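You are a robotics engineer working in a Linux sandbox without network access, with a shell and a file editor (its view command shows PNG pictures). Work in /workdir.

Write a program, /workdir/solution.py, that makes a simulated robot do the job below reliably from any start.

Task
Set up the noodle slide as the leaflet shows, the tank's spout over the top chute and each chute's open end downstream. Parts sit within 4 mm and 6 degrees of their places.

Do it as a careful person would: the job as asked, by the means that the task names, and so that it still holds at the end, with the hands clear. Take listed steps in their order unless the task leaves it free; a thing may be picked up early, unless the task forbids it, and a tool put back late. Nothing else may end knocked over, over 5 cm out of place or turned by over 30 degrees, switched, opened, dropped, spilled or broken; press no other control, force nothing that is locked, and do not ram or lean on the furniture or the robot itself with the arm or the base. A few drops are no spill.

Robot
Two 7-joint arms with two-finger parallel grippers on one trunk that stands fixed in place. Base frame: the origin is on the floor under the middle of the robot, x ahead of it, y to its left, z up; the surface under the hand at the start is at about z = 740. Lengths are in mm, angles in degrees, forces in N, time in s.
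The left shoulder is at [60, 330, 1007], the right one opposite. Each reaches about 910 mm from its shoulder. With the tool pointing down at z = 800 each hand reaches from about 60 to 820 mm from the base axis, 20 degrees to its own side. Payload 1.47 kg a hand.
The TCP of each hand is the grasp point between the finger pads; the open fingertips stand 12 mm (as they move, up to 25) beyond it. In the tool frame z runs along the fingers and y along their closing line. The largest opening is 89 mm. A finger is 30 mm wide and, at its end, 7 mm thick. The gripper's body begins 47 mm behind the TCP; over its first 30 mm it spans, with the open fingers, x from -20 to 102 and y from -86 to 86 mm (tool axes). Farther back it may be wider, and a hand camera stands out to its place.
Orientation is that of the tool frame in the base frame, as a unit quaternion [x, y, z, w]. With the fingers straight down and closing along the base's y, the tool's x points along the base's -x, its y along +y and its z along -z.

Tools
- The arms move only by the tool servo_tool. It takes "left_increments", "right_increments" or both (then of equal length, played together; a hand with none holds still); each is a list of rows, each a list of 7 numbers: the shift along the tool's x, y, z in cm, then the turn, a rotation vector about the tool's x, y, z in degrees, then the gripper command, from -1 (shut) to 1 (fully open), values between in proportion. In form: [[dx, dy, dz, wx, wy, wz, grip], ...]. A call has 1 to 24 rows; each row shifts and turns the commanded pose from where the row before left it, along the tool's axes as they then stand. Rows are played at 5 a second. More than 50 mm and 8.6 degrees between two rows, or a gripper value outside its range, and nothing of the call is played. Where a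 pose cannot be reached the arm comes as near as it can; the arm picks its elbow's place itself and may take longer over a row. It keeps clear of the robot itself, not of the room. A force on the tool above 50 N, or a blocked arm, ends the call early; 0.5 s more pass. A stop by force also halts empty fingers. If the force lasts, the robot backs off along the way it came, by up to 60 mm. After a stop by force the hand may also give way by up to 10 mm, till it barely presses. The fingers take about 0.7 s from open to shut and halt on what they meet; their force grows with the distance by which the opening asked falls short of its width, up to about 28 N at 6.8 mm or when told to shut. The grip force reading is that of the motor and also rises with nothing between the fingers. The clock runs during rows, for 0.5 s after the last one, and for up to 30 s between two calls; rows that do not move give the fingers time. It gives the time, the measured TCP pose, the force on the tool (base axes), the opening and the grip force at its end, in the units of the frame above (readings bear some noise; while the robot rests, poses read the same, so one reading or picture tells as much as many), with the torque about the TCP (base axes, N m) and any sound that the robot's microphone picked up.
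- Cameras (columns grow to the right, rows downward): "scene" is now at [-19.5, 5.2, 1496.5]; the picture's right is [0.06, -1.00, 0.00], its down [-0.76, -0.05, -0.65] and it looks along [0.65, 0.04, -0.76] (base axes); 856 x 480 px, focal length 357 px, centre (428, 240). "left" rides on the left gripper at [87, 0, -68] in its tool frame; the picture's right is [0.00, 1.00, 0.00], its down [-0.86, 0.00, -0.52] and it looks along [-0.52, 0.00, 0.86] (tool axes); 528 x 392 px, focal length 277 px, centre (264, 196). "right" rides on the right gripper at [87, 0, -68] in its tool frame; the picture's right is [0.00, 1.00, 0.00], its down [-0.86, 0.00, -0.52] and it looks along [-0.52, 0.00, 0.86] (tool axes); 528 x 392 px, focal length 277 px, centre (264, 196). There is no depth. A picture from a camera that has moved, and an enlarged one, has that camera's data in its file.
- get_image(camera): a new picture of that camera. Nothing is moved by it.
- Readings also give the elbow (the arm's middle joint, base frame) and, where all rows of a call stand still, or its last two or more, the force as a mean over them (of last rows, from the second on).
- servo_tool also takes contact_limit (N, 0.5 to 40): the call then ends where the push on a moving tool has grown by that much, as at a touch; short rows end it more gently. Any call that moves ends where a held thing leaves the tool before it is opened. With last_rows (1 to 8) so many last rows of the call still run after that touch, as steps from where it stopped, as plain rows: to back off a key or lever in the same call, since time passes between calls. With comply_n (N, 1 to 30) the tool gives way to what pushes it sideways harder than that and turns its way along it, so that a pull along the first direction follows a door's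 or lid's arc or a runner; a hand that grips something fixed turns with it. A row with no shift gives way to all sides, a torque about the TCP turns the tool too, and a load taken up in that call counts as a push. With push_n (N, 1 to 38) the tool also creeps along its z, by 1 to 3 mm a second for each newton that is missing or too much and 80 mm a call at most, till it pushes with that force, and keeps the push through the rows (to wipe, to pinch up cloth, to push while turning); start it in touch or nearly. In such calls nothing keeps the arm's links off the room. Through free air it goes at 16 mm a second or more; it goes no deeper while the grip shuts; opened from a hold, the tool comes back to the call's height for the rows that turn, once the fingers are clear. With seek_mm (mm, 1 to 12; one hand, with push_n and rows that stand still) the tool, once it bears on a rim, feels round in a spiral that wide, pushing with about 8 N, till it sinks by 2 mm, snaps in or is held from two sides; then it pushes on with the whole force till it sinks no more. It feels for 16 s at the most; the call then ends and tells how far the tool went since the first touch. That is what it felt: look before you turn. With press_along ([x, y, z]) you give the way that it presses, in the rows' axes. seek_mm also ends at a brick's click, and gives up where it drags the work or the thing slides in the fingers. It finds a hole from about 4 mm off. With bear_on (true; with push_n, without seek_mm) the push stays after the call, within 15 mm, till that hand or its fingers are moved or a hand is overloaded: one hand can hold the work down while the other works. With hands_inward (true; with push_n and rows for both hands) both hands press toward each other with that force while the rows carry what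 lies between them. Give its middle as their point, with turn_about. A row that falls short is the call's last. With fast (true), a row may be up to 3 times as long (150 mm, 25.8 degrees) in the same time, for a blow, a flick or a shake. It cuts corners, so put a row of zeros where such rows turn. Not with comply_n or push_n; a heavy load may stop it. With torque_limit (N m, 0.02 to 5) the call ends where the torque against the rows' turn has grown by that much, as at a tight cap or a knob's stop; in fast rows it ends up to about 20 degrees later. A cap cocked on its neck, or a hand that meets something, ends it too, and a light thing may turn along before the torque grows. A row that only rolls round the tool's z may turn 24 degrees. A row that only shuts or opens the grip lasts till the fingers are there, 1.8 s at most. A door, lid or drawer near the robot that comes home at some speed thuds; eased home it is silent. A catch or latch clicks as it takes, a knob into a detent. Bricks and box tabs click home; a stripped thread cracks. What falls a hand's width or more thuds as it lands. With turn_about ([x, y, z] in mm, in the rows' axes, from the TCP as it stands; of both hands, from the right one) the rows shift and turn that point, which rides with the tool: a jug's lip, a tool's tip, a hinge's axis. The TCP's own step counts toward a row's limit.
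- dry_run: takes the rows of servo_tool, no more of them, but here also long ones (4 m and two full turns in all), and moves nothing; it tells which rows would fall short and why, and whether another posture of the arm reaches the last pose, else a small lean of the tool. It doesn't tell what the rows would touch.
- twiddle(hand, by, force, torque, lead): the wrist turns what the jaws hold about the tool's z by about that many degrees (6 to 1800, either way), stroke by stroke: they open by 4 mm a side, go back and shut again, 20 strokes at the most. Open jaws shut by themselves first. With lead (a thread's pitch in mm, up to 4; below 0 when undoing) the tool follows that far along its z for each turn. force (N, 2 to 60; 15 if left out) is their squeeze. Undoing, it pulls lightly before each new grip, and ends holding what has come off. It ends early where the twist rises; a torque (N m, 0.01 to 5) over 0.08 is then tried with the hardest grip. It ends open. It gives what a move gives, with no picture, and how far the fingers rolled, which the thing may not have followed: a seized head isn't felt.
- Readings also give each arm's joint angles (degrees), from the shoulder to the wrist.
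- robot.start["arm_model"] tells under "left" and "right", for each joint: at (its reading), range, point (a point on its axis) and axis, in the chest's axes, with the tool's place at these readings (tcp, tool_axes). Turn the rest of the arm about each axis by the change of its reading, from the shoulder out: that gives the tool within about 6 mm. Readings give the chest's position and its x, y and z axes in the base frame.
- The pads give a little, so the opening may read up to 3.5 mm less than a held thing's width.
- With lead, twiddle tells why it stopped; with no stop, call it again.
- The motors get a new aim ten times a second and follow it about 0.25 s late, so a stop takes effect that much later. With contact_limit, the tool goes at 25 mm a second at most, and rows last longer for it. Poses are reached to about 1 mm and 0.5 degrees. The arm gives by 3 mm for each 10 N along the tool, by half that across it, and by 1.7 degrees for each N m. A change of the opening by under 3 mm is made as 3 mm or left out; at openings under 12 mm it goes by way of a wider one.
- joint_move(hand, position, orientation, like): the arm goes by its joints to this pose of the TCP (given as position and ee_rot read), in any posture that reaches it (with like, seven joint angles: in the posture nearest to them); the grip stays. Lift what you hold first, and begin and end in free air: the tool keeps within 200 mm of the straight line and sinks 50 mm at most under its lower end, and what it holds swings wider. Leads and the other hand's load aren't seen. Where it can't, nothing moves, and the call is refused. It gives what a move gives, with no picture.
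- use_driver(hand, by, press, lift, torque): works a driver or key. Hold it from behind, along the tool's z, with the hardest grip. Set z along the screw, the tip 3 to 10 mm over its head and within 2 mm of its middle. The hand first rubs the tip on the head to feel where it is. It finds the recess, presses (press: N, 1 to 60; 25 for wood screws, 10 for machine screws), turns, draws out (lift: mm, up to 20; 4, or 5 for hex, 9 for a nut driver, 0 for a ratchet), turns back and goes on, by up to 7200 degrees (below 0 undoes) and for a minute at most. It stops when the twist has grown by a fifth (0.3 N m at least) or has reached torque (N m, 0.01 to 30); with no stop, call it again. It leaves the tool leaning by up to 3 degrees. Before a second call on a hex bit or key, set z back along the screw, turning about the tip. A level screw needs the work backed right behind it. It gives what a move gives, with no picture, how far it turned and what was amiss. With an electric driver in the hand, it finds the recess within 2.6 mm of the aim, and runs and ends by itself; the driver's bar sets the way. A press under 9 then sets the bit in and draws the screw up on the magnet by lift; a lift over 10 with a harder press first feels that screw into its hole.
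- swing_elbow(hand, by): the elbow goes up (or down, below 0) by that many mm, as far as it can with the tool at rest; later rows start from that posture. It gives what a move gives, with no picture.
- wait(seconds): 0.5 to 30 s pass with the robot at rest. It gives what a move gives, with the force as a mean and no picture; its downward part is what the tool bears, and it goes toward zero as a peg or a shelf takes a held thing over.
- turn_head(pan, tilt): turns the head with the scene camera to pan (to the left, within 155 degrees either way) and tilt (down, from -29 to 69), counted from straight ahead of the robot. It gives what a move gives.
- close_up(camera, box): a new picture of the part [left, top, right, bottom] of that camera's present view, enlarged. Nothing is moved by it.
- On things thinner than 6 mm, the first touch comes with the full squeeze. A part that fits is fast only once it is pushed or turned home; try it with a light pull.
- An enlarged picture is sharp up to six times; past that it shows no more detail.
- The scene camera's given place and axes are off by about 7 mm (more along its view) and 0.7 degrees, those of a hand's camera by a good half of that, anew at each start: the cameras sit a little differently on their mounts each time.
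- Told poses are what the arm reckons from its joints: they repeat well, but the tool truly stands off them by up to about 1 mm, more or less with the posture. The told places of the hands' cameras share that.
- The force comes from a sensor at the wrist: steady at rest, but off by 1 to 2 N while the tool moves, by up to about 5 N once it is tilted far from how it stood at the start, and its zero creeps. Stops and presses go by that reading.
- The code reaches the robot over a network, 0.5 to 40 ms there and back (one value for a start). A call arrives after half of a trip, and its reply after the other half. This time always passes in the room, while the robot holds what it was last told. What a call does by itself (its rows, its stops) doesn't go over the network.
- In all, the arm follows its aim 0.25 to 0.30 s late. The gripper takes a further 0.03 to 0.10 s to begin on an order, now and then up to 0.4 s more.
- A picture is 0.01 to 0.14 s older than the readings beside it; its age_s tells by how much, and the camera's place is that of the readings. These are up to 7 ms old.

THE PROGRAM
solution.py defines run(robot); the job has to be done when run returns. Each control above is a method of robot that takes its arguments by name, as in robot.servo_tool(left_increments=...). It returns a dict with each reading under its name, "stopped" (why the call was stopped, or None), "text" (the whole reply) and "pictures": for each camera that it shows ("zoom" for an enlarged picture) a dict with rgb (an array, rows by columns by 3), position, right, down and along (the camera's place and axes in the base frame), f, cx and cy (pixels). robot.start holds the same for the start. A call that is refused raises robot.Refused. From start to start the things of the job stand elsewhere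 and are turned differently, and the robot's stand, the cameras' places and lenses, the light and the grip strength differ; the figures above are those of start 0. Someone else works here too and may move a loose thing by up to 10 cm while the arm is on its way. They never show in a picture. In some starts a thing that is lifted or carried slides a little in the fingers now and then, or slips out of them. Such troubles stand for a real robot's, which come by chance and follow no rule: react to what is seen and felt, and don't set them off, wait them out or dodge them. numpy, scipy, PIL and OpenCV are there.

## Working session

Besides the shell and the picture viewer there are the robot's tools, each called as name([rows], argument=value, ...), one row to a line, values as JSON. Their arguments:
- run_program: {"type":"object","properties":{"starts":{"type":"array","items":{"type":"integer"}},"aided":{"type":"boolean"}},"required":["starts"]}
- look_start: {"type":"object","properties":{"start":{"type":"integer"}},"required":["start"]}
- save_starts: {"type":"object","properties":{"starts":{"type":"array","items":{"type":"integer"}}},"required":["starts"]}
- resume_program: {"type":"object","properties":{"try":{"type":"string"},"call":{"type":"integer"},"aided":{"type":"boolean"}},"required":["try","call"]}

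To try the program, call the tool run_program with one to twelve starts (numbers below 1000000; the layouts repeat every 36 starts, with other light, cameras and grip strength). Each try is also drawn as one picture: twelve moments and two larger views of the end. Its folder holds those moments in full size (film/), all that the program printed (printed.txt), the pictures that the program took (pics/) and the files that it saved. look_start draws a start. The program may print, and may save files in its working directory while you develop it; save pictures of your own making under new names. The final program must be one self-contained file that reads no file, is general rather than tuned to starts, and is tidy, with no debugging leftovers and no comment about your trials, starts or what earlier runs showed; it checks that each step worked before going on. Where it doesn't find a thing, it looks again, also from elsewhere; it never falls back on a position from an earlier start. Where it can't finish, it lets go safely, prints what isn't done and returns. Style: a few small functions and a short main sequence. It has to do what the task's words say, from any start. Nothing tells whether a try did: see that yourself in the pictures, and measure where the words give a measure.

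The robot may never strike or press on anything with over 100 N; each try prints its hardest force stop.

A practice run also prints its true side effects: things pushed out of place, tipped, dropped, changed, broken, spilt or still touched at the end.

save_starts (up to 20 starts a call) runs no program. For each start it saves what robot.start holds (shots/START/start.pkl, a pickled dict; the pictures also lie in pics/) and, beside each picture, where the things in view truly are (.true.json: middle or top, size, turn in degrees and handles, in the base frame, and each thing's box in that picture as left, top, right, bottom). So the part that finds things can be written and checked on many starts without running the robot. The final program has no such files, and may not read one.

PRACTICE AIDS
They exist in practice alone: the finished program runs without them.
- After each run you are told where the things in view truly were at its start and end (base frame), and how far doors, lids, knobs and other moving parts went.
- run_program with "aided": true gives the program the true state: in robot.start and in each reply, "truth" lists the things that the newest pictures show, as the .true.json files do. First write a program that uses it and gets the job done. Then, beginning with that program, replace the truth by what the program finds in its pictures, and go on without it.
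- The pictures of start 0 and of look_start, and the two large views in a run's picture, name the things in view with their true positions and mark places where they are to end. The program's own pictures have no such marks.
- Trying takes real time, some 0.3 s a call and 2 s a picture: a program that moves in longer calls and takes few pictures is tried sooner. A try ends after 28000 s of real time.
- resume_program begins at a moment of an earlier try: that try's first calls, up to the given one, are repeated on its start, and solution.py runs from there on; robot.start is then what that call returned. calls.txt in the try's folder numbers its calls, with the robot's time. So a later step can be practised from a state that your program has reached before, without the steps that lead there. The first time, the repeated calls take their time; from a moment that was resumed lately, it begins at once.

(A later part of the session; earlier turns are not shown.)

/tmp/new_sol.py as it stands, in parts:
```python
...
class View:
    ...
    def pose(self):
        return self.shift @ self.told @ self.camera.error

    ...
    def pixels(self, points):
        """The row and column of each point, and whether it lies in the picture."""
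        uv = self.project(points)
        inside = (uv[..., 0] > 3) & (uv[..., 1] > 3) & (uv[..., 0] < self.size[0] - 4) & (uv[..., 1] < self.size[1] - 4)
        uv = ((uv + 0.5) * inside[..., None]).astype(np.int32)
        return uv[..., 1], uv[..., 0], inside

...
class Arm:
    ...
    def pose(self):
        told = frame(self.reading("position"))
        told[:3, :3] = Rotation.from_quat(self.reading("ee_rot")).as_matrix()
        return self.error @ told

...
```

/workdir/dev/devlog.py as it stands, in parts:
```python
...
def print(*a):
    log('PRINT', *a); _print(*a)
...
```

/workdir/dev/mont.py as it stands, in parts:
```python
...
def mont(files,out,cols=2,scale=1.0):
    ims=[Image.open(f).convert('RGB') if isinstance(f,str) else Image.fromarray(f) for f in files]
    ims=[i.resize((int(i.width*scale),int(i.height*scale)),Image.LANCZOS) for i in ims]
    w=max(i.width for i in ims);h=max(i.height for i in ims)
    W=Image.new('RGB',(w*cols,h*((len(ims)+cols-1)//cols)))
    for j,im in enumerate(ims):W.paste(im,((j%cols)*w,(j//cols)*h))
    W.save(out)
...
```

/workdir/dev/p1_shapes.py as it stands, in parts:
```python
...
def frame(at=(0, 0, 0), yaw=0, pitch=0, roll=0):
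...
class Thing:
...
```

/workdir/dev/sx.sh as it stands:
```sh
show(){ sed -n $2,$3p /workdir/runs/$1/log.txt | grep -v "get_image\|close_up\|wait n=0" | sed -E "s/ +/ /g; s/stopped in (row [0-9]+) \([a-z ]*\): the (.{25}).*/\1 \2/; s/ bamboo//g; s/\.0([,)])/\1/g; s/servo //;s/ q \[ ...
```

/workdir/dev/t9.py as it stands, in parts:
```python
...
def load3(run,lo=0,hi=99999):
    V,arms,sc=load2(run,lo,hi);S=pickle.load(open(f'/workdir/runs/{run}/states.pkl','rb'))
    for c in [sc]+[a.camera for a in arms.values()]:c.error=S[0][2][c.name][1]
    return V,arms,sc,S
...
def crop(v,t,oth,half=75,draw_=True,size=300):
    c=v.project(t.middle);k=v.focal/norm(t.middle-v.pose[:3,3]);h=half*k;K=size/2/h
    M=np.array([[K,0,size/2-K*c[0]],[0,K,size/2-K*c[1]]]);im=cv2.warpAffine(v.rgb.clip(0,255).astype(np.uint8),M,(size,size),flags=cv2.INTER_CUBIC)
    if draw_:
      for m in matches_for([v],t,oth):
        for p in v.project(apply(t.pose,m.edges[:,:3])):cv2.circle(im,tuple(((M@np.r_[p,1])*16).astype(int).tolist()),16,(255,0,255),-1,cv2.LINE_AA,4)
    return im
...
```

```bash
cd /workdir/dev; grep -n "MOVE\|PRINT" ../runs/023_start26/log.txt | cut -c1-200; echo; grep -n "MOVE\|PRINT" ../runs/023_start24/log.txt | cut -c1-200; ls ../runs/023_start26 ../runs/023_start26/film
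```

```text
45:MOVE pail left cost 0 sink 5 [ -39.  622. -218.   -6.   -0.    0.] [521.3 290.3 764. ] cpu 40
93:MOVE strainer left cost 10 sink 26 [ -47.  719. -220.   17.   12.    0.] [521.5 290.6 783. ] cpu 40
147:MOVE cup left cost 2 sink 5 [ -43.  466. -217.   -2.   -0.    0.] [575.6 192.6 764. ] cpu 42
198:MOVE cup right cost 6 sink 5 [  29.  395. -217.    1.   12.    0.] [578.8 118.7 764. ] cpu 43
256:MOVE short post left cost 5 sink 18 [ -21.  716. -197.    6.   12.    0.] [517.2  61.9 746. ] cpu 46
319:MOVE medium post right cost 22 sink 18 [   7.  599. -147.   68.   12.    0.] [633.2  42.  746. ] cpu 48
380:MOVE medium post right cost 23 sink 18 [  11.  609. -147.    4.   12.    0.] [563.3  38.9 746. ] cpu 53
392:PRINT the medium post is not where it was
404:MOVE medium post right cost 36 sink 18 [  11.  608. -147.   34.   25.    0.] [563.3  38.9 746. ] cpu 55
457:MOVE long post right cost 35 sink 18 [  16.  681. -103.   44.   12.    0.] [639.8  97.3 746. ] cpu 57
506:MOVE short post right cost 38 sink 18 [  22.  764. -198.   -7.   25.    0.] [511.1 201.8 746. ] cpu 58
562:MOVE longest post right cost 40 sink 0 [  8. 653. -61. -23.  12.   0.] [430. -40. 740.] cpu 67
581:PRINT the longest post slipped out
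630:MOVE long post right cost 43 sink 0 [  12.  666. -103.  -57.   12.    0.] [430. -40. 740.] cpu 90
682:MOVE long post left cost 9 sink 18 [ -45.  522. -109.    0.    0.    0.] [633.7 237.2 746. ] cpu 91
746:MOVE longest post right cost 50 sink 0 [  8. 681. -65.  37.  18.   5.] [430. -40. 740.] cpu 94
821:MOVE longest post left cost 3 sink 18 [-45. 522. -67.  -0.   0.   0.] [629.8 327.1 746. ] cpu 95
874:MOVE long chute left cost 14 sink 10.0 [  14.  484. -220.  -26.   -0.    0.] [513.7 131.1 824. ] cpu 97
930:MOVE short chute left cost 6 sink 10.0 [  40.  549. -220.   82.   -0.    0.] [598.3  40.7 868. ] cpu 99
984:MOVE long chute left cost 92 sink 10.0 [  16.  778. -221.   77.   25.  -16.] [636.3 167.2 912. ] cpu 108
1069:PRINT the long chute did not stay
1086:PRINT no hand can bring the long chute to its place
1096:PRINT no hand can bring the long chute to its place
1106:PRINT Not in place: long post, long chute, tank, lid

49:MOVE pail left cost 6 sink 5 [ -49.  654. -218.   19.   -0.    0.] [471.3 208.5 764. ] cpu 42
112:MOVE strainer right cost 10 sink 26 [  -4.  649. -220.    4.   -0.    0.] [471.2 208.9 783. ] cpu 43
163:MOVE cup right cost 4 sink 5 [  24.  291. -217.    6.   -0.    0.] [521.3 108.6 764. ] cpu 45
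218:MOVE cup right cost 4 sink 5 [  46.  422. -217.   -1.   -0.    0.] [521.4  34.6 764. ] cpu 46
275:MOVE short post right cost 1 sink 18 [  21.  666. -197.   -6.   -0.    0.] [457.4 -19.5 746. ] cpu 50
335:MOVE medium post right cost 23 sink 18 [   2.  525. -147.   73.   12.    0.] [572.4 -44.4 746. ] cpu 53
393:MOVE medium post right cost 24 sink 18 [   7.  528. -147.    8.   12.    0.] [502.4 -44.5 746. ] cpu 55
453:MOVE long post right cost 20 sink 18 [  14.  595. -103.   46.   -0.    0.] [581.4  10.6 746. ] cpu 58
511:MOVE longest post right cost 28 sink 18 [  4. 575. -62.  -4.  25.   0.] [581.3 240.6 746. ] cpu 60
559:MOVE long post right cost 16 sink 18 [   9.  583. -103.    6.   12.    0.] [581.3 150.6 746. ] cpu 61
604:MOVE short post right cost 21 sink 18 [   5.  645. -197.   -5.   -0.    0.] [457.3 120.5 746. ] cpu 62
663:MOVE long chute left cost 41 sink 10.0 [   2.  451. -220.   -2.   -0.    0.] [457.   50.8 824. ] cpu 68
690:PRINT stopped in row 4 (left hand): the held thing left the tool; the commanded pose is now the measured one
708:MOVE long chute left cost 12 sink 10.0 [  35.  406. -220.  -24.   -0.    0.] [457.   50.8 824. ] cpu 78
715:PRINT the long chute has moved
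727:MOVE long chute left cost 27 sink 10.0 [  11.  463. -221.  -14.  -30.    0.] [457.   50.8 824. ] cpu 87
779:MOVE short chute left cost 29 sink 10.0 [  33.  449. -221.  -22.   25.    0.] [537.2 -44.2 868. ] cpu 89
834:MOVE long chute left cost 37 sink 10.0 [  35.  405. -221.  -24.   25.    0.] [581.7  81.1 912. ] cpu 91
842:PRINT the long chute is not where it was
854:PRINT no hand can bring the long chute to its place
861:PRINT no hand can bring the long chute to its place
868:PRINT Not in place: long chute, tank, lid
../runs/023_start26:
calls.txt
film
film.png
fits.pkl
log.pkl
log.txt
pics
printed.txt
solution.py
states.pkl

../runs/023_start26/film:
00_0s.png
01_29s.png
02_52s.png
03_128s.png
04_161s.png
05_227s.png
06_286s.png
07_398s.png
08_493s.png
09_707s.png
10_830s.png
11_960s.png
```

```bash
cd /workdir/dev; sh sx.sh 023_start26 984 1072
```

```text
MOVE long chute left cost 92 sink 10.0 [ 16. 778. -221. 77. 25. -16.] [636.3 167.2 912. ] cpu 108
 c665 t=866.3 n=1 l [599.2, 40, 986.0] F [-0.5, -0.3, -0.1] w 64.0 
 c666 t=870.3 n=16 l [801, 546.9, 988.1] F [-0.3, -0.1, -0.4] w 64.0 
 c667 t=871.8 n=4 l [807.2, 547.1, 855.8] F [-0.4, -0.1, -0.6] w 64.0 
 FIT99 follow_thing long chute sup 0.98 n63 [1.] d [1.15 1.71 0.41 0. 0. 0.08] at [809.5 550.4 740.4] tilt 0.0 sh [0. 0. 0.]
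 c670 t=876.2 n=8 l [808.5, 548, 785.3] F [-0.3, -0.5, -0.4] w 64.0 {'contact_limit': 6} 
 FIT100 follow_thing long chute sup 0.95 n38 [0.9] d [ 0.09 -0.16 -0.15 0. 0. -0.03] at [809.5 550.2 740.3] tilt 0.0 sh [0. 0. 0.]
 c673 t=878.9 n=1 l [809.2, 548.1, 786.4] F [0.4, 0.2, 1.9] w 42.0 
 T [('long chute', (808, 550, 767), 85, 2)]
 c674 t=880.3 n=4 l [808.7, 548.1, 816.9] F [-0.5, -0.2, -0.9] w 42.0 
 T [('long chute', (808, 550, 798), 85, 2)]
 FIT101 measure_load long chute sup 0.43 n91 [0.6] d [ 1.31 1.88 -0.85 7.87 -1.82 -1.14] at [800.6 552.4 770.4] tilt 8.2 sh [-1.3 0.3 -0.5]
 FIT102 measure_load long chute sup 0.47 n98 [0.7] d [ 4.75 -0.21 5.29 0.86 -5.22 -1.2 ] at [807.8 559.6 770.4] tilt 5.2 sh [1. 1.7 1.1]
 c678 t=885.4 n=6 l [792.2, 544.1, 1021.5] F [-0.5, -0.1, -1.5] w 42.0 
 T [('long chute', (792, 546, 1002), 85, 2)]
 c679 t=890.7 n=24 l [636.4, 171.2, 1022.0] F [-0.4, -0.4, -1.0] w 42.0 
 T [('long chute', (636, 171, 1003), -94, 5)]
 c680 t=891.6 n=2 l [634.5, 170, 982.7] F [-0.8, -0.6, -0.5] w 42.0 
 T [('long chute', (634, 170, 964), -95, 5)]
 T [('long chute', (634, 170, 963), -95, 5)]
 FIT103 measure_load long chute sup 0.19 n144 [0.6] d [ 0.84 0.45 0.32 -0.57 0.42 -1.39] at [635.4 163.9 934.8] tilt 0.6 sh [ 0.1 -0.2 0.1]
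 FIT104 measure_load long chute sup 0.27 n142 [0.5] d [-0.49 -0.91 -0.91 1.51 0.84 0.03] at [635.6 171.5 930.3] tilt 7.9 sh [ 0.1 0.1 -0.2]
 FIT105 measure_load long chute sup 0.32 n141 [0.6] d [ 0.89 0.06 0.03 0.66 0.15 -1.09] at [635.7 176.2 931.7] tilt 15.1 sh [-0.2 -1.1 -0.5]
 c684 t=898.0 n=2 l [634.8, 173.7, 975.2] F [-0.8, -0.4, -0.8] w 42.0 
 T [('long chute', (635, 174, 956), -94, 4)]
 FIT106 measure_load long chute sup 0.29 n143 [0.8] d [ 2.49 -1.4 1.26 -0.32 -1.21 -2.65] at [634.2 163.8 929.4] tilt 1.4 sh [-0.3 -0.8 -1.2]
 FIT107 measure_load long chute sup 0.58 n140 [0.7] d [ 0.01 0.46 2.78 3.5 3.18 -0.19] at [639.2 176.2 927.5] tilt 10.6 sh [0.2 1.1 0.1]
 c688 t=902.6 n=2 l [635, 173.6, 1015.5] F [-0.6, -0.4, -1.0] w 42.0 
 T [('long chute', (635, 174, 996), -94, 4)]
 c689 t=903.5 n=2 l [634.9, 173, 1015.8] F [-1.1, -0.8, -0.9] w 42.0 
 T [('long chute', (634, 170, 997), -93, 6)]
 c690 t=904.5 n=2 l [633.9, 173.9, 975.1] F [-0.9, -0.5, -0.6] w 42.0 
 T [('long chute', (633, 170, 956), -93, 6)]
 FIT108 measure_load long chute sup 0.58 n138 [0.7] d [-1.1 -0.32 0.27 -0.08 -0.97 -0.44] at [635.1 166.8 928. ] tilt 1.2 sh [-0.1 0.4 -0.4]
 c694 t=909.0 n=2 l [635.2, 172.8, 975.2] F [-0.8, -0.5, -0.9] w 42.0 
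 T [('long chute', (634, 170, 957), -93, 5)]
 c695 t=910.6 n=10 l [634.9, 172.5, 970.5] F [-0.8, -0.5, -0.7] w 41.6 {'contact_limit': 5} row 6 force on the tool changed
 T [('long chute', (634, 171, 952), -93, 3), ('short chute', (598, 40, 894), -178, 0)]
 c696 t=911.4 n=1 l [635.1, 173.4, 975.7] F [-0.8, -0.6, -0.9] w 41.6 
 T [('long chute', (634, 171, 957), -93, 4)]
 FIT109 measure_load long chute sup 0.60 n139 [0.7] d [-2.35 0.74 -0.37 0.06 1.09 -0.92] at [637. 170.3 928.4] tilt 0.9 sh [0.6 0.6 0.4]
 c700 t=915.9 n=2 l [634.6, 170.8, 974.8] F [-0.8, -0.8, -0.9] w 41.6 
 T [('long chute', (634, 168, 957), -92, 4)]
 T [('long chute', (634, 168, 956), -92, 4)]
 FIT110 measure_load long chute sup 0.60 n144 [0.7] d [-0.37 0.52 0.39 0.05 -0.05 -0.34] at [636.6 166.7 927.7] tilt 0.1 sh [0.3 0.4 0.1]
 c704 t=920.5 n=2 l [634.6, 170.8, 974.8] F [-0.8, -0.8, -0.8] w 41.6 
 c705 t=921.5 n=2 l [633.5, 171.7, 975.6] F [-0.8, -0.8, -0.5] w 41.6 
 T [('long chute', (632, 169, 957), -92, 4)]
 c706 t=922.5 n=2 l [634.6, 171.6, 975.1] F [-0.8, -0.4, -0.7] w 41.6 
 T [('long chute', (634, 169, 957), -92, 5)]
 c707 t=923.4 n=2 l [634.6, 170.4, 974.9] F [-0.8, -0.5, -0.9] w 41.6 
 T [('long chute', (634, 168, 957), -92, 4)]
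 c708 t=925.9 n=10 l [634.6, 171.6, 961.6] F [-0.8, -0.7, 0.3] w 41.6 {'contact_limit': 5} row 10 force on the tool changed
 T [('long chute', (634, 169, 944), -92, 4), ('long post', (634, 237, 834), 29, 1)]
 c709 t=926.9 n=1 l [634.4, 171.7, 961.6] F [-0.9, -0.6, -0.1] w 63.6 
 T [('long chute', (624, 168, 943), -91, 18), ('long post', (633, 237, 834), 29, 0), ('short chute', (598, 41, 894), -178, 0)]
 c710 t=928.5 n=5 l [633.4, 171.8, 1031.5] F [-0.4, -0.7, -0.3] w 63.6 
 T [('dipping cup', (576, 192, 789), -152, 0), ('long chute', (601, 187, 822), -88, 24), ('long post', (639, 238, 834), 31, 4), ('long post', (641, 98, 834), -121, 1), ('short chute', (598, 
 T [('long chute', (601, 187, 822), -87, 25)]
 FIT111 transfer long chute sup 0.16 n177 [0.6] d [-1.15 -0.24 -0.23 -1.42 2.23 0.54] at [634.7 166.6 914.3] tilt 2.3 sh [ 0.1 0.1 -0.4]
PRINT the long chute did not stay
 c714 t=933.2 n=5 l [627.2, 173.9, 1101.0] F [-0.4, -0.7, -0.1] w 63.6 
```

```bash
cd /workdir/dev; sh sx.sh 023_start24 663 735;  sh sx.sh 023_start24 834 845
```

```text
MOVE long chute left cost 41 sink 10.0 [ 2. 451. -220. -2. -0. 0.] [457. 50.8 824. ] cpu 68
 c434 t=548.8 n=7 r [446.3, 110.1, 1150.7] F [0.1, -1.2, 0.1] w 41.6 
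 c435 t=554.2 n=24 r [404.2, -602.3, 1148.3] F [0.1, -0.9, -0.6] w 41.6 
 c436 t=556.1 n=7 r [232.1, -680.5, 1148.2] F [0.6, -0.6, 0.0] w 41.6 
 c437 t=556.9 n=1 r [231.5, -680.6, 1150.3] F [0.4, -0.8, -0.3] w 41.6 
 c438 t=558.4 joint n=0 r [229.7, -679.6, 1150.3] F [0.4, -1, -0.1] w 41.6 
 c439 t=559.6 n=1 l [229.6, 680.1, 1150.1] F [0.2, 0, -0.3] w 58.0 
 c440 t=562.8 n=13 l [510.5, 346.2, 1149.7] F [0.1, 0.2, -0.7] w 58.0 
 c441 t=564.9 n=8 l [511.2, 344.8, 857.0] F [0.1, 0.1, -0.3] w 58.0 
 FIT70 follow_thing long chute sup 0.99 n68 [1.] d [ 0.18 -0.93 0.14 0. 0. -0.07] at [510.6 345.4 740.2] tilt 0.0 sh [0. 0. 0.]
 c444 t=569.4 n=8 l [510.7, 345.1, 786.6] F [0.5, 0, -0.2] w 58.0 {'contact_limit': 6} 
 FIT71 follow_thing long chute sup 0.96 n52 [1.] d [ 0.55 0. -0.49 0. 0. 0. ] at [511.1 345.4 739.7] tilt 0.0 sh [0. 0. 0.]
 c447 t=572.2 n=1 l [510.8, 345.1, 786.9] F [0.7, -0.3, 0.6] w 43.5 
 T [('long chute', (511, 345, 766), 180, 0)]
 c448 t=573.5 n=4 l [510.6, 345.4, 818.7] F [0.4, 0.2, -1.2] w 43.5 
 T [('long chute', (511, 346, 798), 180, 0)]
 T [('long chute', (511, 345, 798), 180, 0)]
 FIT72 measure_load long chute sup 0.86 n140 [0.9] d [ 0.28 -0.5 -0.12 -0.64 -0.02 0.07] at [510.7 346.7 771.4] tilt 0.6 sh [-0.6 1.3 0.3]
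 c452 t=576.2 n=6 l [511.1, 344.6, 954.0] F [0, 0, -0.2] w 3.6 row 4 held thing left the tool;
 T [('long chute', (494, 352, 761), 159, 85), ('long chute', (515, 416, 766), -4, 0)]
PRINT row 4 held thing left the tool;
 c453 t=579.4 n=12 l [742.7, 398.6, 953.7] F [0.2, -0.2, -0.2] w 0.0 
 c454 t=580.9 n=4 l [751.4, 398.5, 798.3] F [0.4, -0.1, -1.1] w 0.0 
 c458 t=583.4 n=1 l [751.2, 398.9, 798.4] F [0.4, 0, -0.4] w 64.0 
 c459 t=585.1 n=5 l [751.3, 398.9, 869.0] F [0.3, -0.2, 0.2] w 64.0 
 c462 t=588.4 n=8 l [641.1, 387.6, 1148.2] F [0.6, 0.2, -1.7] w 64.0 
 c463 t=593.1 n=21 l [228.2, 680.3, 1149.3] F [0.7, -0.1, -0.2] w 64.0 
MOVE long chute left cost 12 sink 10.0 [ 35. 406. -220. -24. -0. 0.] [457. 50.8 824. ] cpu 78
 c470 t=603.1 n=1 l [228.4, 680.7, 1149.6] F [0.4, -0.1, -0.1] w 64.0 
 c471 t=605.3 n=8 l [392.5, 564.2, 1150.0] F [0.1, 0.4, 0.1] w 64.0 
 c472 t=607.5 n=8 l [393.8, 563.4, 856.9] F [0.1, 0, 0.2] w 64.4 
 FIT73 follow_thing long chute sup 0.63 n68 [1.] d [15.72 4.17 -0.9 0. 0. -0.04] at [408.1 567.6 739.5] tilt 0.0 sh [0. 0. 0.]
PRINT the long chute has moved
 c475 t=610.3 n=5 l [392.9, 563.4, 926.0] F [0.5, 0.1, -0.5] w 64.0 
 c478 t=613.2 n=6 l [391.7, 562.1, 1150.1] F [0.6, 0.3, -0.4] w 64.0 
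 c479 t=615.6 n=8 l [230.8, 680.9, 1149.9] F [0.5, -0.3, -0.1] w 64.0 
MOVE long chute left cost 27 sink 10.0 [ 11. 463. -221. -14. -30. 0.] [457. 50.8 824. ] cpu 87
 c486 t=625.6 n=1 l [231, 680.8, 1150.1] F [0.3, -0.2, 0.0] w 64.0 
 c487 t=628.5 n=12 l [506.4, 414, 1150.0] F [0.4, 0.3, -0.5] w 64.0 
 c488 t=630.7 n=8 l [516.7, 414.2, 857.0] F [0.3, 0, 0.2] w 64.4 
 FIT74 follow_thing long chute sup 1.00 n75 [1.] d [ 0.28 0.37 -0.15 0. 0. -1.01] at [513.6 415.4 740. ] tilt 0.0 sh [0. 0. 0.]
 c491 t=635.2 n=8 l [516, 414.5, 785.8] F [0.4, -0.2, 0.0] w 64.0 {'contact_limit': 6} 
MOVE long chute left cost 37 sink 10.0 [ 35. 405. -221. -24. 25. 0.] [581.7 81.1 912. ] cpu 91
 c553 t=704.3 n=1 l [535.9, -44.5, 985.4] F [-0.2, -0.1, -0.4] w 64.0 
 c554 t=705.3 n=2 l [535.6, -44.5, 1025.1] F [-0.1, -0.5, -0.4] w 64.0 
 c555 t=710.2 n=21 l [388.3, 563.1, 1027.7] F [0, -0.3, 0.3] w 64.4 
 c556 t=711.8 n=5 l [390.1, 562.9, 855.1] F [0, -0.2, -0.3] w 64.0 
 FIT86 follow_thing long chute sup 0.01 n86 [1.] d [ 1.06 -4.51 -0. 0. 0. 1.91] at [394. 559.3 739.6] tilt 0.0 sh [0. 0. 0.]
PRINT the long chute is not where it was
 c559 t=714.6 n=5 l [390.5, 562.7, 925.7] F [-0.2, -0.2, 0.1] w 64.0 
```

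```bash
cd /workdir/dev; python3 fv.py 023_start26:102,110; cat t46.py; cd ../runs; grep -l "slipped out\|left the tool" */log.txt | wc -l; ls -d * | wc -l; grep -H "PRINT.*\(slipped out\|left the tool\)" */log.txt | cut -c1-120
```

```text
"held chutes: fit from the logged start and from mis-rolled ones"
from fv import *
out=[]
for run in ['022_start26','022_start28','019_start21','019_start76','019_start79','019_start73','016_start16','016_start36']:
    F=pickle.load(open(f'/workdir/runs/{run}/fits.pkl','rb'))
    first={}
    for i,f in enumerate(F):
        if 'chute' in f['kind'] and f['who']=='measure_load':first.setdefault(f['call'],i)
    for f,vs,t0,t,oth in get(run,list(first.values())):
        hand=vs[0].told@inv(frame((87,0,-68))@np.block([[np.c_[(0,1,0),(-.854,0,-.52),(-.52,0,.854)],np.zeros((3,1))],[np.array([[0,0,0,1]])]]))
        tr=min((x for x in vs[1].truth if 'chute' in x['name']),key=lambda x:norm(np.array(x['centre'])-t.middle))
        an=[o for o in oth if o.kind is BOARD or (o.kind in POSTS.values() and norm(o.middle-t.middle)<160 and 743<o.pose[2,3]<750)]
        ax=frame(hand[:3,3]-t0.pose[:3,3])@t0.pose
        rs=[fit_load(vs,Thing(t0.kind,ax@frame(roll=r)@inv(ax)@t0.pose),hand,oth,an) for r in (0,-8,8)]
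        spread=max(norm((r.pose-rs[0].pose)[:2,3]) for r in rs)
        out.append((abs(tilt(rs[0].pose)-tr['tilt']),max(abs(tilt(r.pose)-tr['tilt']) for r in rs),spread,rs[0].likeness,t.pose[2,3]>800))
        if out[-1][1]>3:print(run,f['call'],'true tilt',tr['tilt'],[round(float(tilt(r.pose)),1) for r in rs],[round(float(r.likeness),2) for r in rs],'z%.0f'%t.pose[2,3])
o=np.array(out)
for name,m in(('over seat',o[:,4]>0),('at pick-up',o[:,4]==0)):
    print(name,m.sum(),'tilt err',np.percentile(o[m,0],[50,90,100]).round(1),'misrolled',np.percentile(o[m,1],[50,90,100]).round(1),'foot spread',np.percentile(o[m,2],[50,90,100]).round(1),'likeness',np.percentile(o[m,3],[0,10,50]).round(2))
17
94
012_start7/log.txt:PRINT stopped in row 4 (right hand): the held thing left the tool; the commanded pose is now the meas
012_start8/log.txt:PRINT stopped in row 5 (right hand): the held thing left the tool; the commanded pose is now the meas
013_start0/log.txt:PRINT the held thing left the tool (test)
013_start0/log.txt:PRINT the held thing left the tool (test)
013_start0/log.txt:PRINT the held thing left the tool (test)
013_start1/log.txt:PRINT the held thing left the tool (test)
013_start1/log.txt:PRINT the held thing left the tool (test)
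013_start1/log.txt:PRINT the held thing left the tool (test)
013_start1/log.txt:PRINT the held thing left the tool (test)
013_start1/log.txt:PRINT the held thing left the tool (test)
013_start1/log.txt:PRINT the held thing left the tool (test)
013_start1/log.txt:PRINT stopped in row 4 (right hand): the held thing left the tool; the commanded pose is now the meas
013_start1/log.txt:PRINT the held thing left the tool (test)
013_start14/log.txt:PRINT the held thing left the tool (test)
013_start14/log.txt:PRINT the held thing left the tool (test)
013_start5/log.txt:PRINT the held thing left the tool (test)
013_start5/log.txt:PRINT the held thing left the tool (test)
013_start6/log.txt:PRINT the held thing left the tool (test)
013_start6/log.txt:PRINT the held thing left the tool (test)
013_start6/log.txt:PRINT the held thing left the tool (test)
013_start9/log.txt:PRINT the held thing left the tool (test)
014_start15/log.txt:PRINT stopped in row 2 (left hand): the held thing left the tool; the commanded pose is now the meas
015_start15/log.txt:PRINT stopped in row 4 (left hand): the held thing left the tool; the commanded pose is now the meas
016_start36/log.txt:PRINT stopped in row 4 (left hand): the held thing left the tool; the commanded pose is now the meas
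019_start74/log.txt:PRINT the strainer slipped out
019_start80/log.txt:PRINT stopped in row 6 (left hand): the held thing left the tool; the commanded pose is now the meas
022_start28/log.txt:PRINT stopped in row 4 (left hand): the held thing left the tool; the commanded pose is now the meas
023_start24/log.txt:PRINT stopped in row 4 (left hand): the held thing left the tool; the commanded pose is now the meas
023_start26/log.txt:PRINT the longest post slipped out
023_start62/log.txt:PRINT stopped in row 5 (right hand): the held thing left the tool; the commanded pose is now the mea
```

View /workdir/pics/m.png

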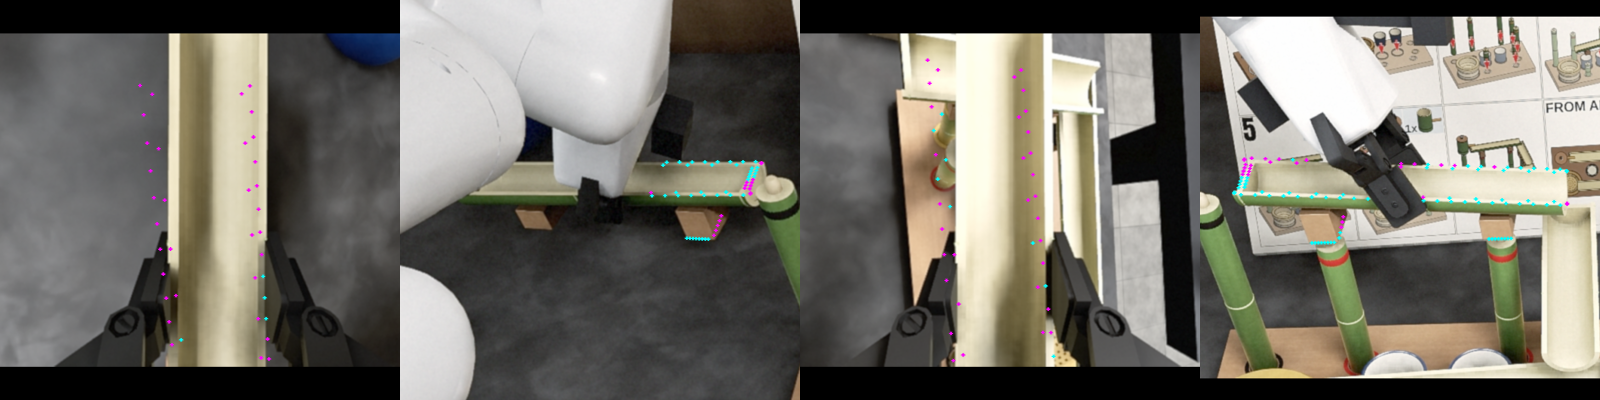

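```bash
cd /workdir/runs; for r in 012_start7 012_start8 013_start1 014_start15 015_start15 016_start36 019_start74 019_start80 022_start28 023_start24 023_start26 023_start62; do n=$(grep -n "PRINT.*\(slipped out\|stopped.*left the tool\)" $r/log.txt | head -1 | cut -d: -f1); echo "$r $(head -$n $r/log.txt | grep MOVE | tail -1 | cut -c1-75) | #$(head -$n $r/log.txt | grep -c MOVE)"; head -$n $r/log.txt | grep -v "get_image\|close_up\|wait\|FIT" | tail -3 | head -2 | sed -E "s/ +/ /g; s/ q \[[^]]*\]//" | cut -c1-170; done
```

```text
012_start7 MOVE strainer right cost 2 sink 26 [  12.  388. -220.   18.   -0.    0.] [5 | #2
 c86 t=143.5 servo n=4 r [441.4, -253.3, 819.1] F [0.2, 0.1, -0.1] w 0.0 stopped in row 4 (right hand): the held thing left the tool; the commanded pose is now the 
 T [('woven strainer', (495.0, -306.0, 761.0), -108.0, 2)]
012_start8 MOVE short chute right cost 5 sink 10.0 [  24.  622. -221.   66.    0.   -0 | #14
 c551 t=635.3 servo n=5 r [629.6, -80.8, 961.8] F [0.7, 0.6, -0.6] w 0.0 stopped in row 5 (right hand): the held thing left the tool; the commanded pose is now the 
 T [('short bamboo chute', (644.0, -109.0, 765.0), -95.0, 0)]
013_start1 MOVE long chute right cost 45 sink 10.0 [  48.  779. -220.  -35.   25.    0 | #20
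 c674 t=811.9 servo n=4 r [579.7, 250.3, 819.6] F [0.5, 1.6, 0.4] w 7.7 stopped in row 4 (right hand): the held thing left the tool; the commanded pose is now the 
 T [('long bamboo chute', (588.0, 246.0, 773.0), -165.0, 36)]
014_start15 MOVE long chute left cost 40 sink 10.0 [  -3.  503. -220.    6.   -0.   -8. | #19
 c808 t=928.0 servo n=2 l [513.4, 28.5, 886.3] F [4.4, -0.7, 0.5] w 12.0 stopped in row 2 (left hand): the held thing left the tool; the commanded pose is now the 
 T [('catch pail', (514.0, 182.0, 786.0), 137.0, 0), ('long bamboo chute', (501.0, 24.0, 867.0), 91.0, 30), ('long bamboo chute', (520.0, 124.0, 830.0), 90.0, 23), ('shor
015_start15 MOVE long chute left cost 18 sink 10.0 [  -3.  503. -220.    6.   -0.    0. | #15
 c552 t=667.2 servo n=4 l [565.1, 306.2, 818.8] F [-0.1, -0.4, -0.4] w 0.0 stopped in row 4 (left hand): the held thing left the tool; the commanded pose is now the 
 T [('long bamboo chute', (564.0, 309.0, 766.0), 177.0, 0)]
016_start36 MOVE tank left cost 5 sink 10.0 [  20.  605. -207.   21.   -0.    0.] [618. | #17
 c609 t=759.7 servo n=6 l [630.4, 534.9, 973.1] F [-0.1, 0.0, -0.4] w 0.0 stopped in row 4 (left hand): the held thing left the tool; the commanded pose is now the 
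 T [('bamboo water tank', (633.0, 547.0, 775.0), 37.0, 0)]
019_start74 MOVE strainer right cost 7 sink 26 [   4.  540. -220.   -4.   -0.    0.] [5 | #3
 T [('woven strainer', (600.0, -337.0, 767.0), -97.0, 8)]
 T [('woven strainer', (598.0, -346.0, 760.0), -94.0, 0)]
019_start80 MOVE long chute left cost 5 sink 10.0 [  -4.  434. -220.    1.   -0.    0.] | #13
 c454 t=554.2 servo n=6 l [492.3, 296.3, 1025.9] F [-0.1, -0.2, 0.3] w 0.0 stopped in row 6 (left hand): the held thing left the tool; the commanded pose is now the 
 T [('long bamboo chute', (450.0, 248.0, 767.0), -166.0, 143)]
022_start28 MOVE long chute left cost 4 sink 10.0 [   9.  590. -220.  -11.   -0.    0.] | #15
 c574 t=757.5 servo n=4 l [642.8, 427.1, 820.1] F [0.4, 0.5, -0.4] w 2.0 stopped in row 4 (left hand): the held thing left the tool; the commanded pose is now the 
 T [('long bamboo chute', (642.0, 445.0, 766.0), -171.0, 0)]
023_start24 MOVE long chute left cost 41 sink 10.0 [   2.  451. -220.   -2.   -0.    0. | #12
 c452 t=576.2 servo n=6 l [511.1, 344.6, 954.0] F [0.0, 0.0, -0.2] w 3.6 stopped in row 4 (left hand): the held thing left the tool; the commanded pose is now the 
 T [('long bamboo chute', (494.0, 352.0, 761.0), 159.0, 85), ('long bamboo chute', (515.0, 416.0, 766.0), -4.0, 0)]
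023_start26 MOVE longest post right cost 40 sink 0 [  8. 653. -61. -23.  12.   0.] [430 | #11
 T [('longest bamboo post', (709.0, -238.0, 855.0), -97.0, 0)]
 T [('longest bamboo post', (720.0, -240.0, 855.0), -105.0, 6)]
023_start62 MOVE short post right cost 43 sink 18 [  22.  765. -198.   -7.   25.    0.] | #9
 c327 t=447.7 servo n=10 r [678.3, 73.1, 1024.4] F [0.2, 0.5, 0.6] w 0.0 stopped in row 5 (right hand): the held thing left the tool; the commanded pose is now the 
 T [('short bamboo post', (747.0, 78.0, 752.0), 156.0, 90)]
```

```bash
cd /workdir/dev; cat t9.py | head -40; cat mont.py; cat t6.py | head -60; grep -n "close_up\|get_image" ../runs/023_start24/log.txt | sed -n '/c45[5-9]\|c46[0-9]/p' | cut -c1-120
```

```text
from tl import *
KINDS={k.name:k for k in SEARCH_ORDER}
def load3(run,lo=0,hi=99999):
    V,arms,sc=load2(run,lo,hi);S=pickle.load(open(f'/workdir/runs/{run}/states.pkl','rb'))
    for c in [sc]+[a.camera for a in arms.values()]:c.error=S[0][2][c.name][1]
    return V,arms,sc,S
def things_at(S,call):
    s=[s for s in S if s[0]<=call][-1];return [Thing(KINDS[n],p) for n,p in s[1]]
def crop(v,t,oth,half=75,draw_=True,size=300):
    c=v.project(t.middle);k=v.focal/norm(t.middle-v.pose[:3,3]);h=half*k;K=size/2/h
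    M=np.array([[K,0,size/2-K*c[0]],[0,K,size/2-K*c[1]]]);im=cv2.warpAffine(v.rgb.clip(0,255).astype(np.uint8),M,(size,size),flags=cv2.INTER_CUBIC)
    if draw_:
      for m in matches_for([v],t,oth):
        for p in v.project(apply(t.pose,m.edges[:,:3])):cv2.circle(im,tuple(((M@np.r_[p,1])*16).astype(int).tolist()),16,(255,0,255),-1,cv2.LINE_AA,4)
    return im
if __name__=="__main__":
    V,arms,sc,S=load3('009_start0')
    out=[]
    for v in V:
        if S[1][0]<v.call<S[3][0] and v.truth:
            t=[t for t in v.truth if t['name']=='woven strainer']
            if not t:continue
            t=t[0];th=Thing(STRAINER,frame(np.array(t['centre'])-(0,0,20)))
            print(v.call,v.camera.name,t['centre'],t['tilt'])
            out.append(crop(v,th,[],80,size=400))
    mont(out[:16],'/workdir/pics/m.png',4)
import sys
from PIL import Image
def mont(files,out,cols=2,scale=1.0):
    ims=[Image.open(f).convert('RGB') if isinstance(f,str) else Image.fromarray(f) for f in files]
    ims=[i.resize((int(i.width*scale),int(i.height*scale)),Image.LANCZOS) for i in ims]
    w=max(i.width for i in ims);h=max(i.height for i in ims)
    W=Image.new('RGB',(w*cols,h*((len(ims)+cols-1)//cols)))
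    for j,im in enumerate(ims):W.paste(im,((j%cols)*w,(j//cols)*h))
    W.save(out)
if __name__=='__main__':
    mont(sys.argv[4:],sys.argv[1],int(sys.argv[2]),float(sys.argv[3]))
"offline planner test on true layouts, with things found in the data"
from t2 import *
def bench_from(st):
    V,T,b=prep(st);S=pickle.load(open(f'/workdir/shots/{st}/start.pkl','rb'))
    B=Bench(FakeRobot(S));B.things=[b];tiles=V[1:7];t0=time.time();views=list(tiles)
    for fresh in [tiles]+[[V[i]] for i in (17,11,16,10,12,18)]:
        views+=[v for v in fresh if v not in views]
        for kind in filter(B.missing,SEARCH_ORDER):B.search(kind,views,fresh)
        m=[k.name for k in SEARCH_ORDER if B.missing(k)]
        if not m:break
        print('   missing',m)
    s=''
    for c in B.things[1:]:
        e=min([(norm(t.pose[:2,3]-c.pose[:2,3]),abs(wrap(heading(t.pose[:3,0])-heading(c.pose[:3,0])))*bool(c.kind.period)) for t in T if t.kind is c.kind],default=(0,0))
        s+=' %s %.2f e%.0f/%.0f'%(''.join(w[0]+w[-1] for w in c.kind.name.split()),c.certainty,*e)
    print(st,'%.1fs'%(time.time()-t0),s)
    pickle.dump([(t.kind.name,t.pose) for t in B.things],open(f'things{st}.pkl','wb'))
    return B
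if __name__=='__main__':
  for st in map(int,sys.argv[1:]):bench_from(st)
694:  c456 get_image {'camera': 'left'}
695:  c457 close_up {'camera': 'scene', 'box': [215, 145, 404, 251]}
699:  c461 get_image {'camera': 'left'}
702:  c464 close_up {'camera': 'scene', 'box': [434, 213, 698, 361]}
703:  c465 close_up {'camera': 'scene', 'box': [274, 213, 537, 361]}
704:  c466 close_up {'camera': 'scene', 'box': [114, 213, 378, 361]}
705:  c467 close_up {'camera': 'scene', 'box': [414, 104, 678, 252]}
706:  c468 close_up {'camera': 'scene', 'box': [277, 104, 541, 252]}
707:  c469 close_up {'camera': 'scene', 'box': [140, 104, 404, 252]}
```

```bash
cd /workdir/dev; cat tl.py; cat > s1.py <<'E'
from t9 import *
ims=[]
for run,lo,hi,p in (('023_start24',453,880,(494,352,761)),('019_start80',455,900,(450,248,767))):
    V,arms,sc,S=load3(run,lo,hi)
    n=0
    for v in V:
        if v.pixels(np.array([p],float))[2][0]:
            t=Thing(LONG_CHUTE,frame(np.array(p)-(0,0,26)))
            print(run,v.call,v.camera.name,v.focal,v.pose[:3,3].round())
            if (v.camera.name!='scene' and n<3) or not any(k==run for k,_ in ims):
                ims.append((run,crop(v,t,[],150,False,480)));n+=v.camera.name!='scene'
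mont([i for _,i in ims],'/workdir/pics/m.png',4)
E
python3 s1.py | head -60
```

```text
"test helpers"
import pickle,json,glob,time,sys
import numpy as np,cv2
np.set_printoptions(precision=2,suppress=True,linewidth=170)
from mont import mont
for f in sorted(glob.glob('/workdir/dev/p[0-9]_*.py')):exec(compile(open(f).read(),f,'exec'),globals())
NAMES={'noodle slide board':BOARD,'short bamboo post':POSTS['white'],'medium bamboo post':POSTS['yellow'],'long bamboo post':POSTS['red'],'longest bamboo post':POSTS['black'],'long bamboo chute':LONG_CHUTE,'short bamboo chute':SHORT_CHUTE,'catch pail':PAIL,'woven strainer':STRAINER,'dipping cup':CUP,'bamboo water tank':TANK,'tank lid':LID}
def true_things(tr):
    out=[]
    for t in tr:
        if t['name'] not in NAMES:continue
        k=NAMES[t['name']];T=frame([*t['centre'][:2],t['foot_top_z'][0]],t['yaw'])
        if k is TANK:T=T@frame((-17.5,0,0))
        out.append(Thing(k,T))
    return out
def start_truth(st):
    th={}
    for c in ['scene','left','right']:
        for t in json.load(open(f'/workdir/shots/{st}/pics/000_{c}.true.json'))['things']:th[(t['name'],tuple(t['centre']))]=t
    return true_things(th.values())
def load(run,st):
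    L=pickle.load(open(f'/workdir/runs/{run}/log.pkl','rb'));S=pickle.load(open(f'/workdir/shots/{st}/start.pkl','rb'))
    cams={n:Camera(n) for n in('scene','left','right')}
    for n,c in cams.items():c.balance(S['pictures'][n])
    V=[];last=S
    for n,k,r in L:
        if 'left_position' in r:last=r
        if n in('get_image','close_up'):
            v=View(list(r['pictures'].values())[0],cams[k['camera']]);v.reply=last;V.append(v)
    return V,cams
def draw(v,things,others=(),k=1):
    im=cv2.resize(v.rgb.clip(0,255).astype(np.uint8),None,fx=k,fy=k,interpolation=cv2.INTER_CUBIC)
    for t in things:
        for m in matches_for([v],t,[o for o in list(things)+list(others) if o is not t]):
            for p in v.project(apply(t.pose,m.edges[:,:3])):cv2.circle(im,tuple((((p+.5)*k-.5)*16).astype(int).tolist()),18,(255,0,255),-1,cv2.LINE_AA,4)
    return im

class FakeRobot:
    def __init__(s,start):s.start=start
def load2(run,lo=0,hi=99999):
    L=pickle.load(open(f'/workdir/runs/{run}/log.pkl','rb'));S=L[0][2]
    arms={n:Arm(FakeRobot(S),n) for n in('left','right')};sc=Camera('scene',(0.7, 0.7, 0.5, 0, 0, 0.1));sc.balance(S['pictures']['scene'])
    V=[];last=S
    for i,(n,k,r) in enumerate(L):
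        if 'left_position' in r:last=r
        if n in('get_image','close_up') and lo<=i<=hi:
            for a in arms.values():a.reply=last
            c=k['camera'];pic=list(r['pictures'].values())[0]
            if c=='scene':v=View(pic,sc,np.vstack([a.shadow() for a in arms.values()]))
            else:a=arms[c];v=View(pic,a.camera,a.balls(a.pose[None],a.opening)[0])
            v.reply=last;v.call=i;v.truth=r.get('truth');V.append(v)
    return V,arms,sc
023_start24 465 scene 999.7 [ -16.   -3. 1495.]
023_start24 466 scene 999.5 [ -16.   -3. 1495.]
023_start24 481 scene 999.7 [ -16.   -3. 1495.]
023_start24 482 scene 999.5 [ -16.   -3. 1495.]
023_start24 490 left 276.6 [627. 405. 872.]
023_start24 493 left 276.6 [626. 402. 802.]
023_start24 497 left 276.6 [626. 403. 832.]
023_start24 498 scene 1396.1 [ -16.   -3. 1495.]
023_start24 531 scene 1403.5 [ -16.   -3. 1495.]
023_start24 561 left 276.6 [ 443.  568. 1024.]
023_start24 565 scene 999.7 [ -16.   -3. 1495.]
023_start24 566 scene 999.5 [ -16.   -3. 1495.]
023_start24 571 scene 999.7 [ -16.   -3. 1495.]
023_start24 572 scene 999.5 [ -16.   -3. 1495.]
023_start24 577 scene 999.7 [ -16.   -3. 1495.]
023_start24 578 scene 999.5 [ -16.   -3. 1495.]
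019_start80 458 left 276.6 [ 576.  287. 1159.]
019_start80 462 scene 997.3 [ -20.   -5. 1489.]
019_start80 463 scene 997.3 [ -20.   -5. 1489.]
019_start80 471 left 276.6 [462. 398. 949.]
019_start80 479 scene 1401.8 [ -20.   -5. 1489.]
019_start80 485 scene 1399.7 [ -20.   -5. 1489.]
019_start80 489 scene 1399.7 [ -20.   -5. 1489.]
019_start80 496 scene 1399.7 [ -20.   -5. 1489.]
019_start80 502 left 276.6 [482. 601. 920.]
019_start80 579 scene 997.3 [ -20.   -5. 1489.]
019_start80 580 scene 997.3 [ -20.   -5. 1489.]
019_start80 585 scene 997.3 [ -20.   -5. 1489.]
019_start80 586 scene 997.3 [ -20.   -5. 1489.]
```

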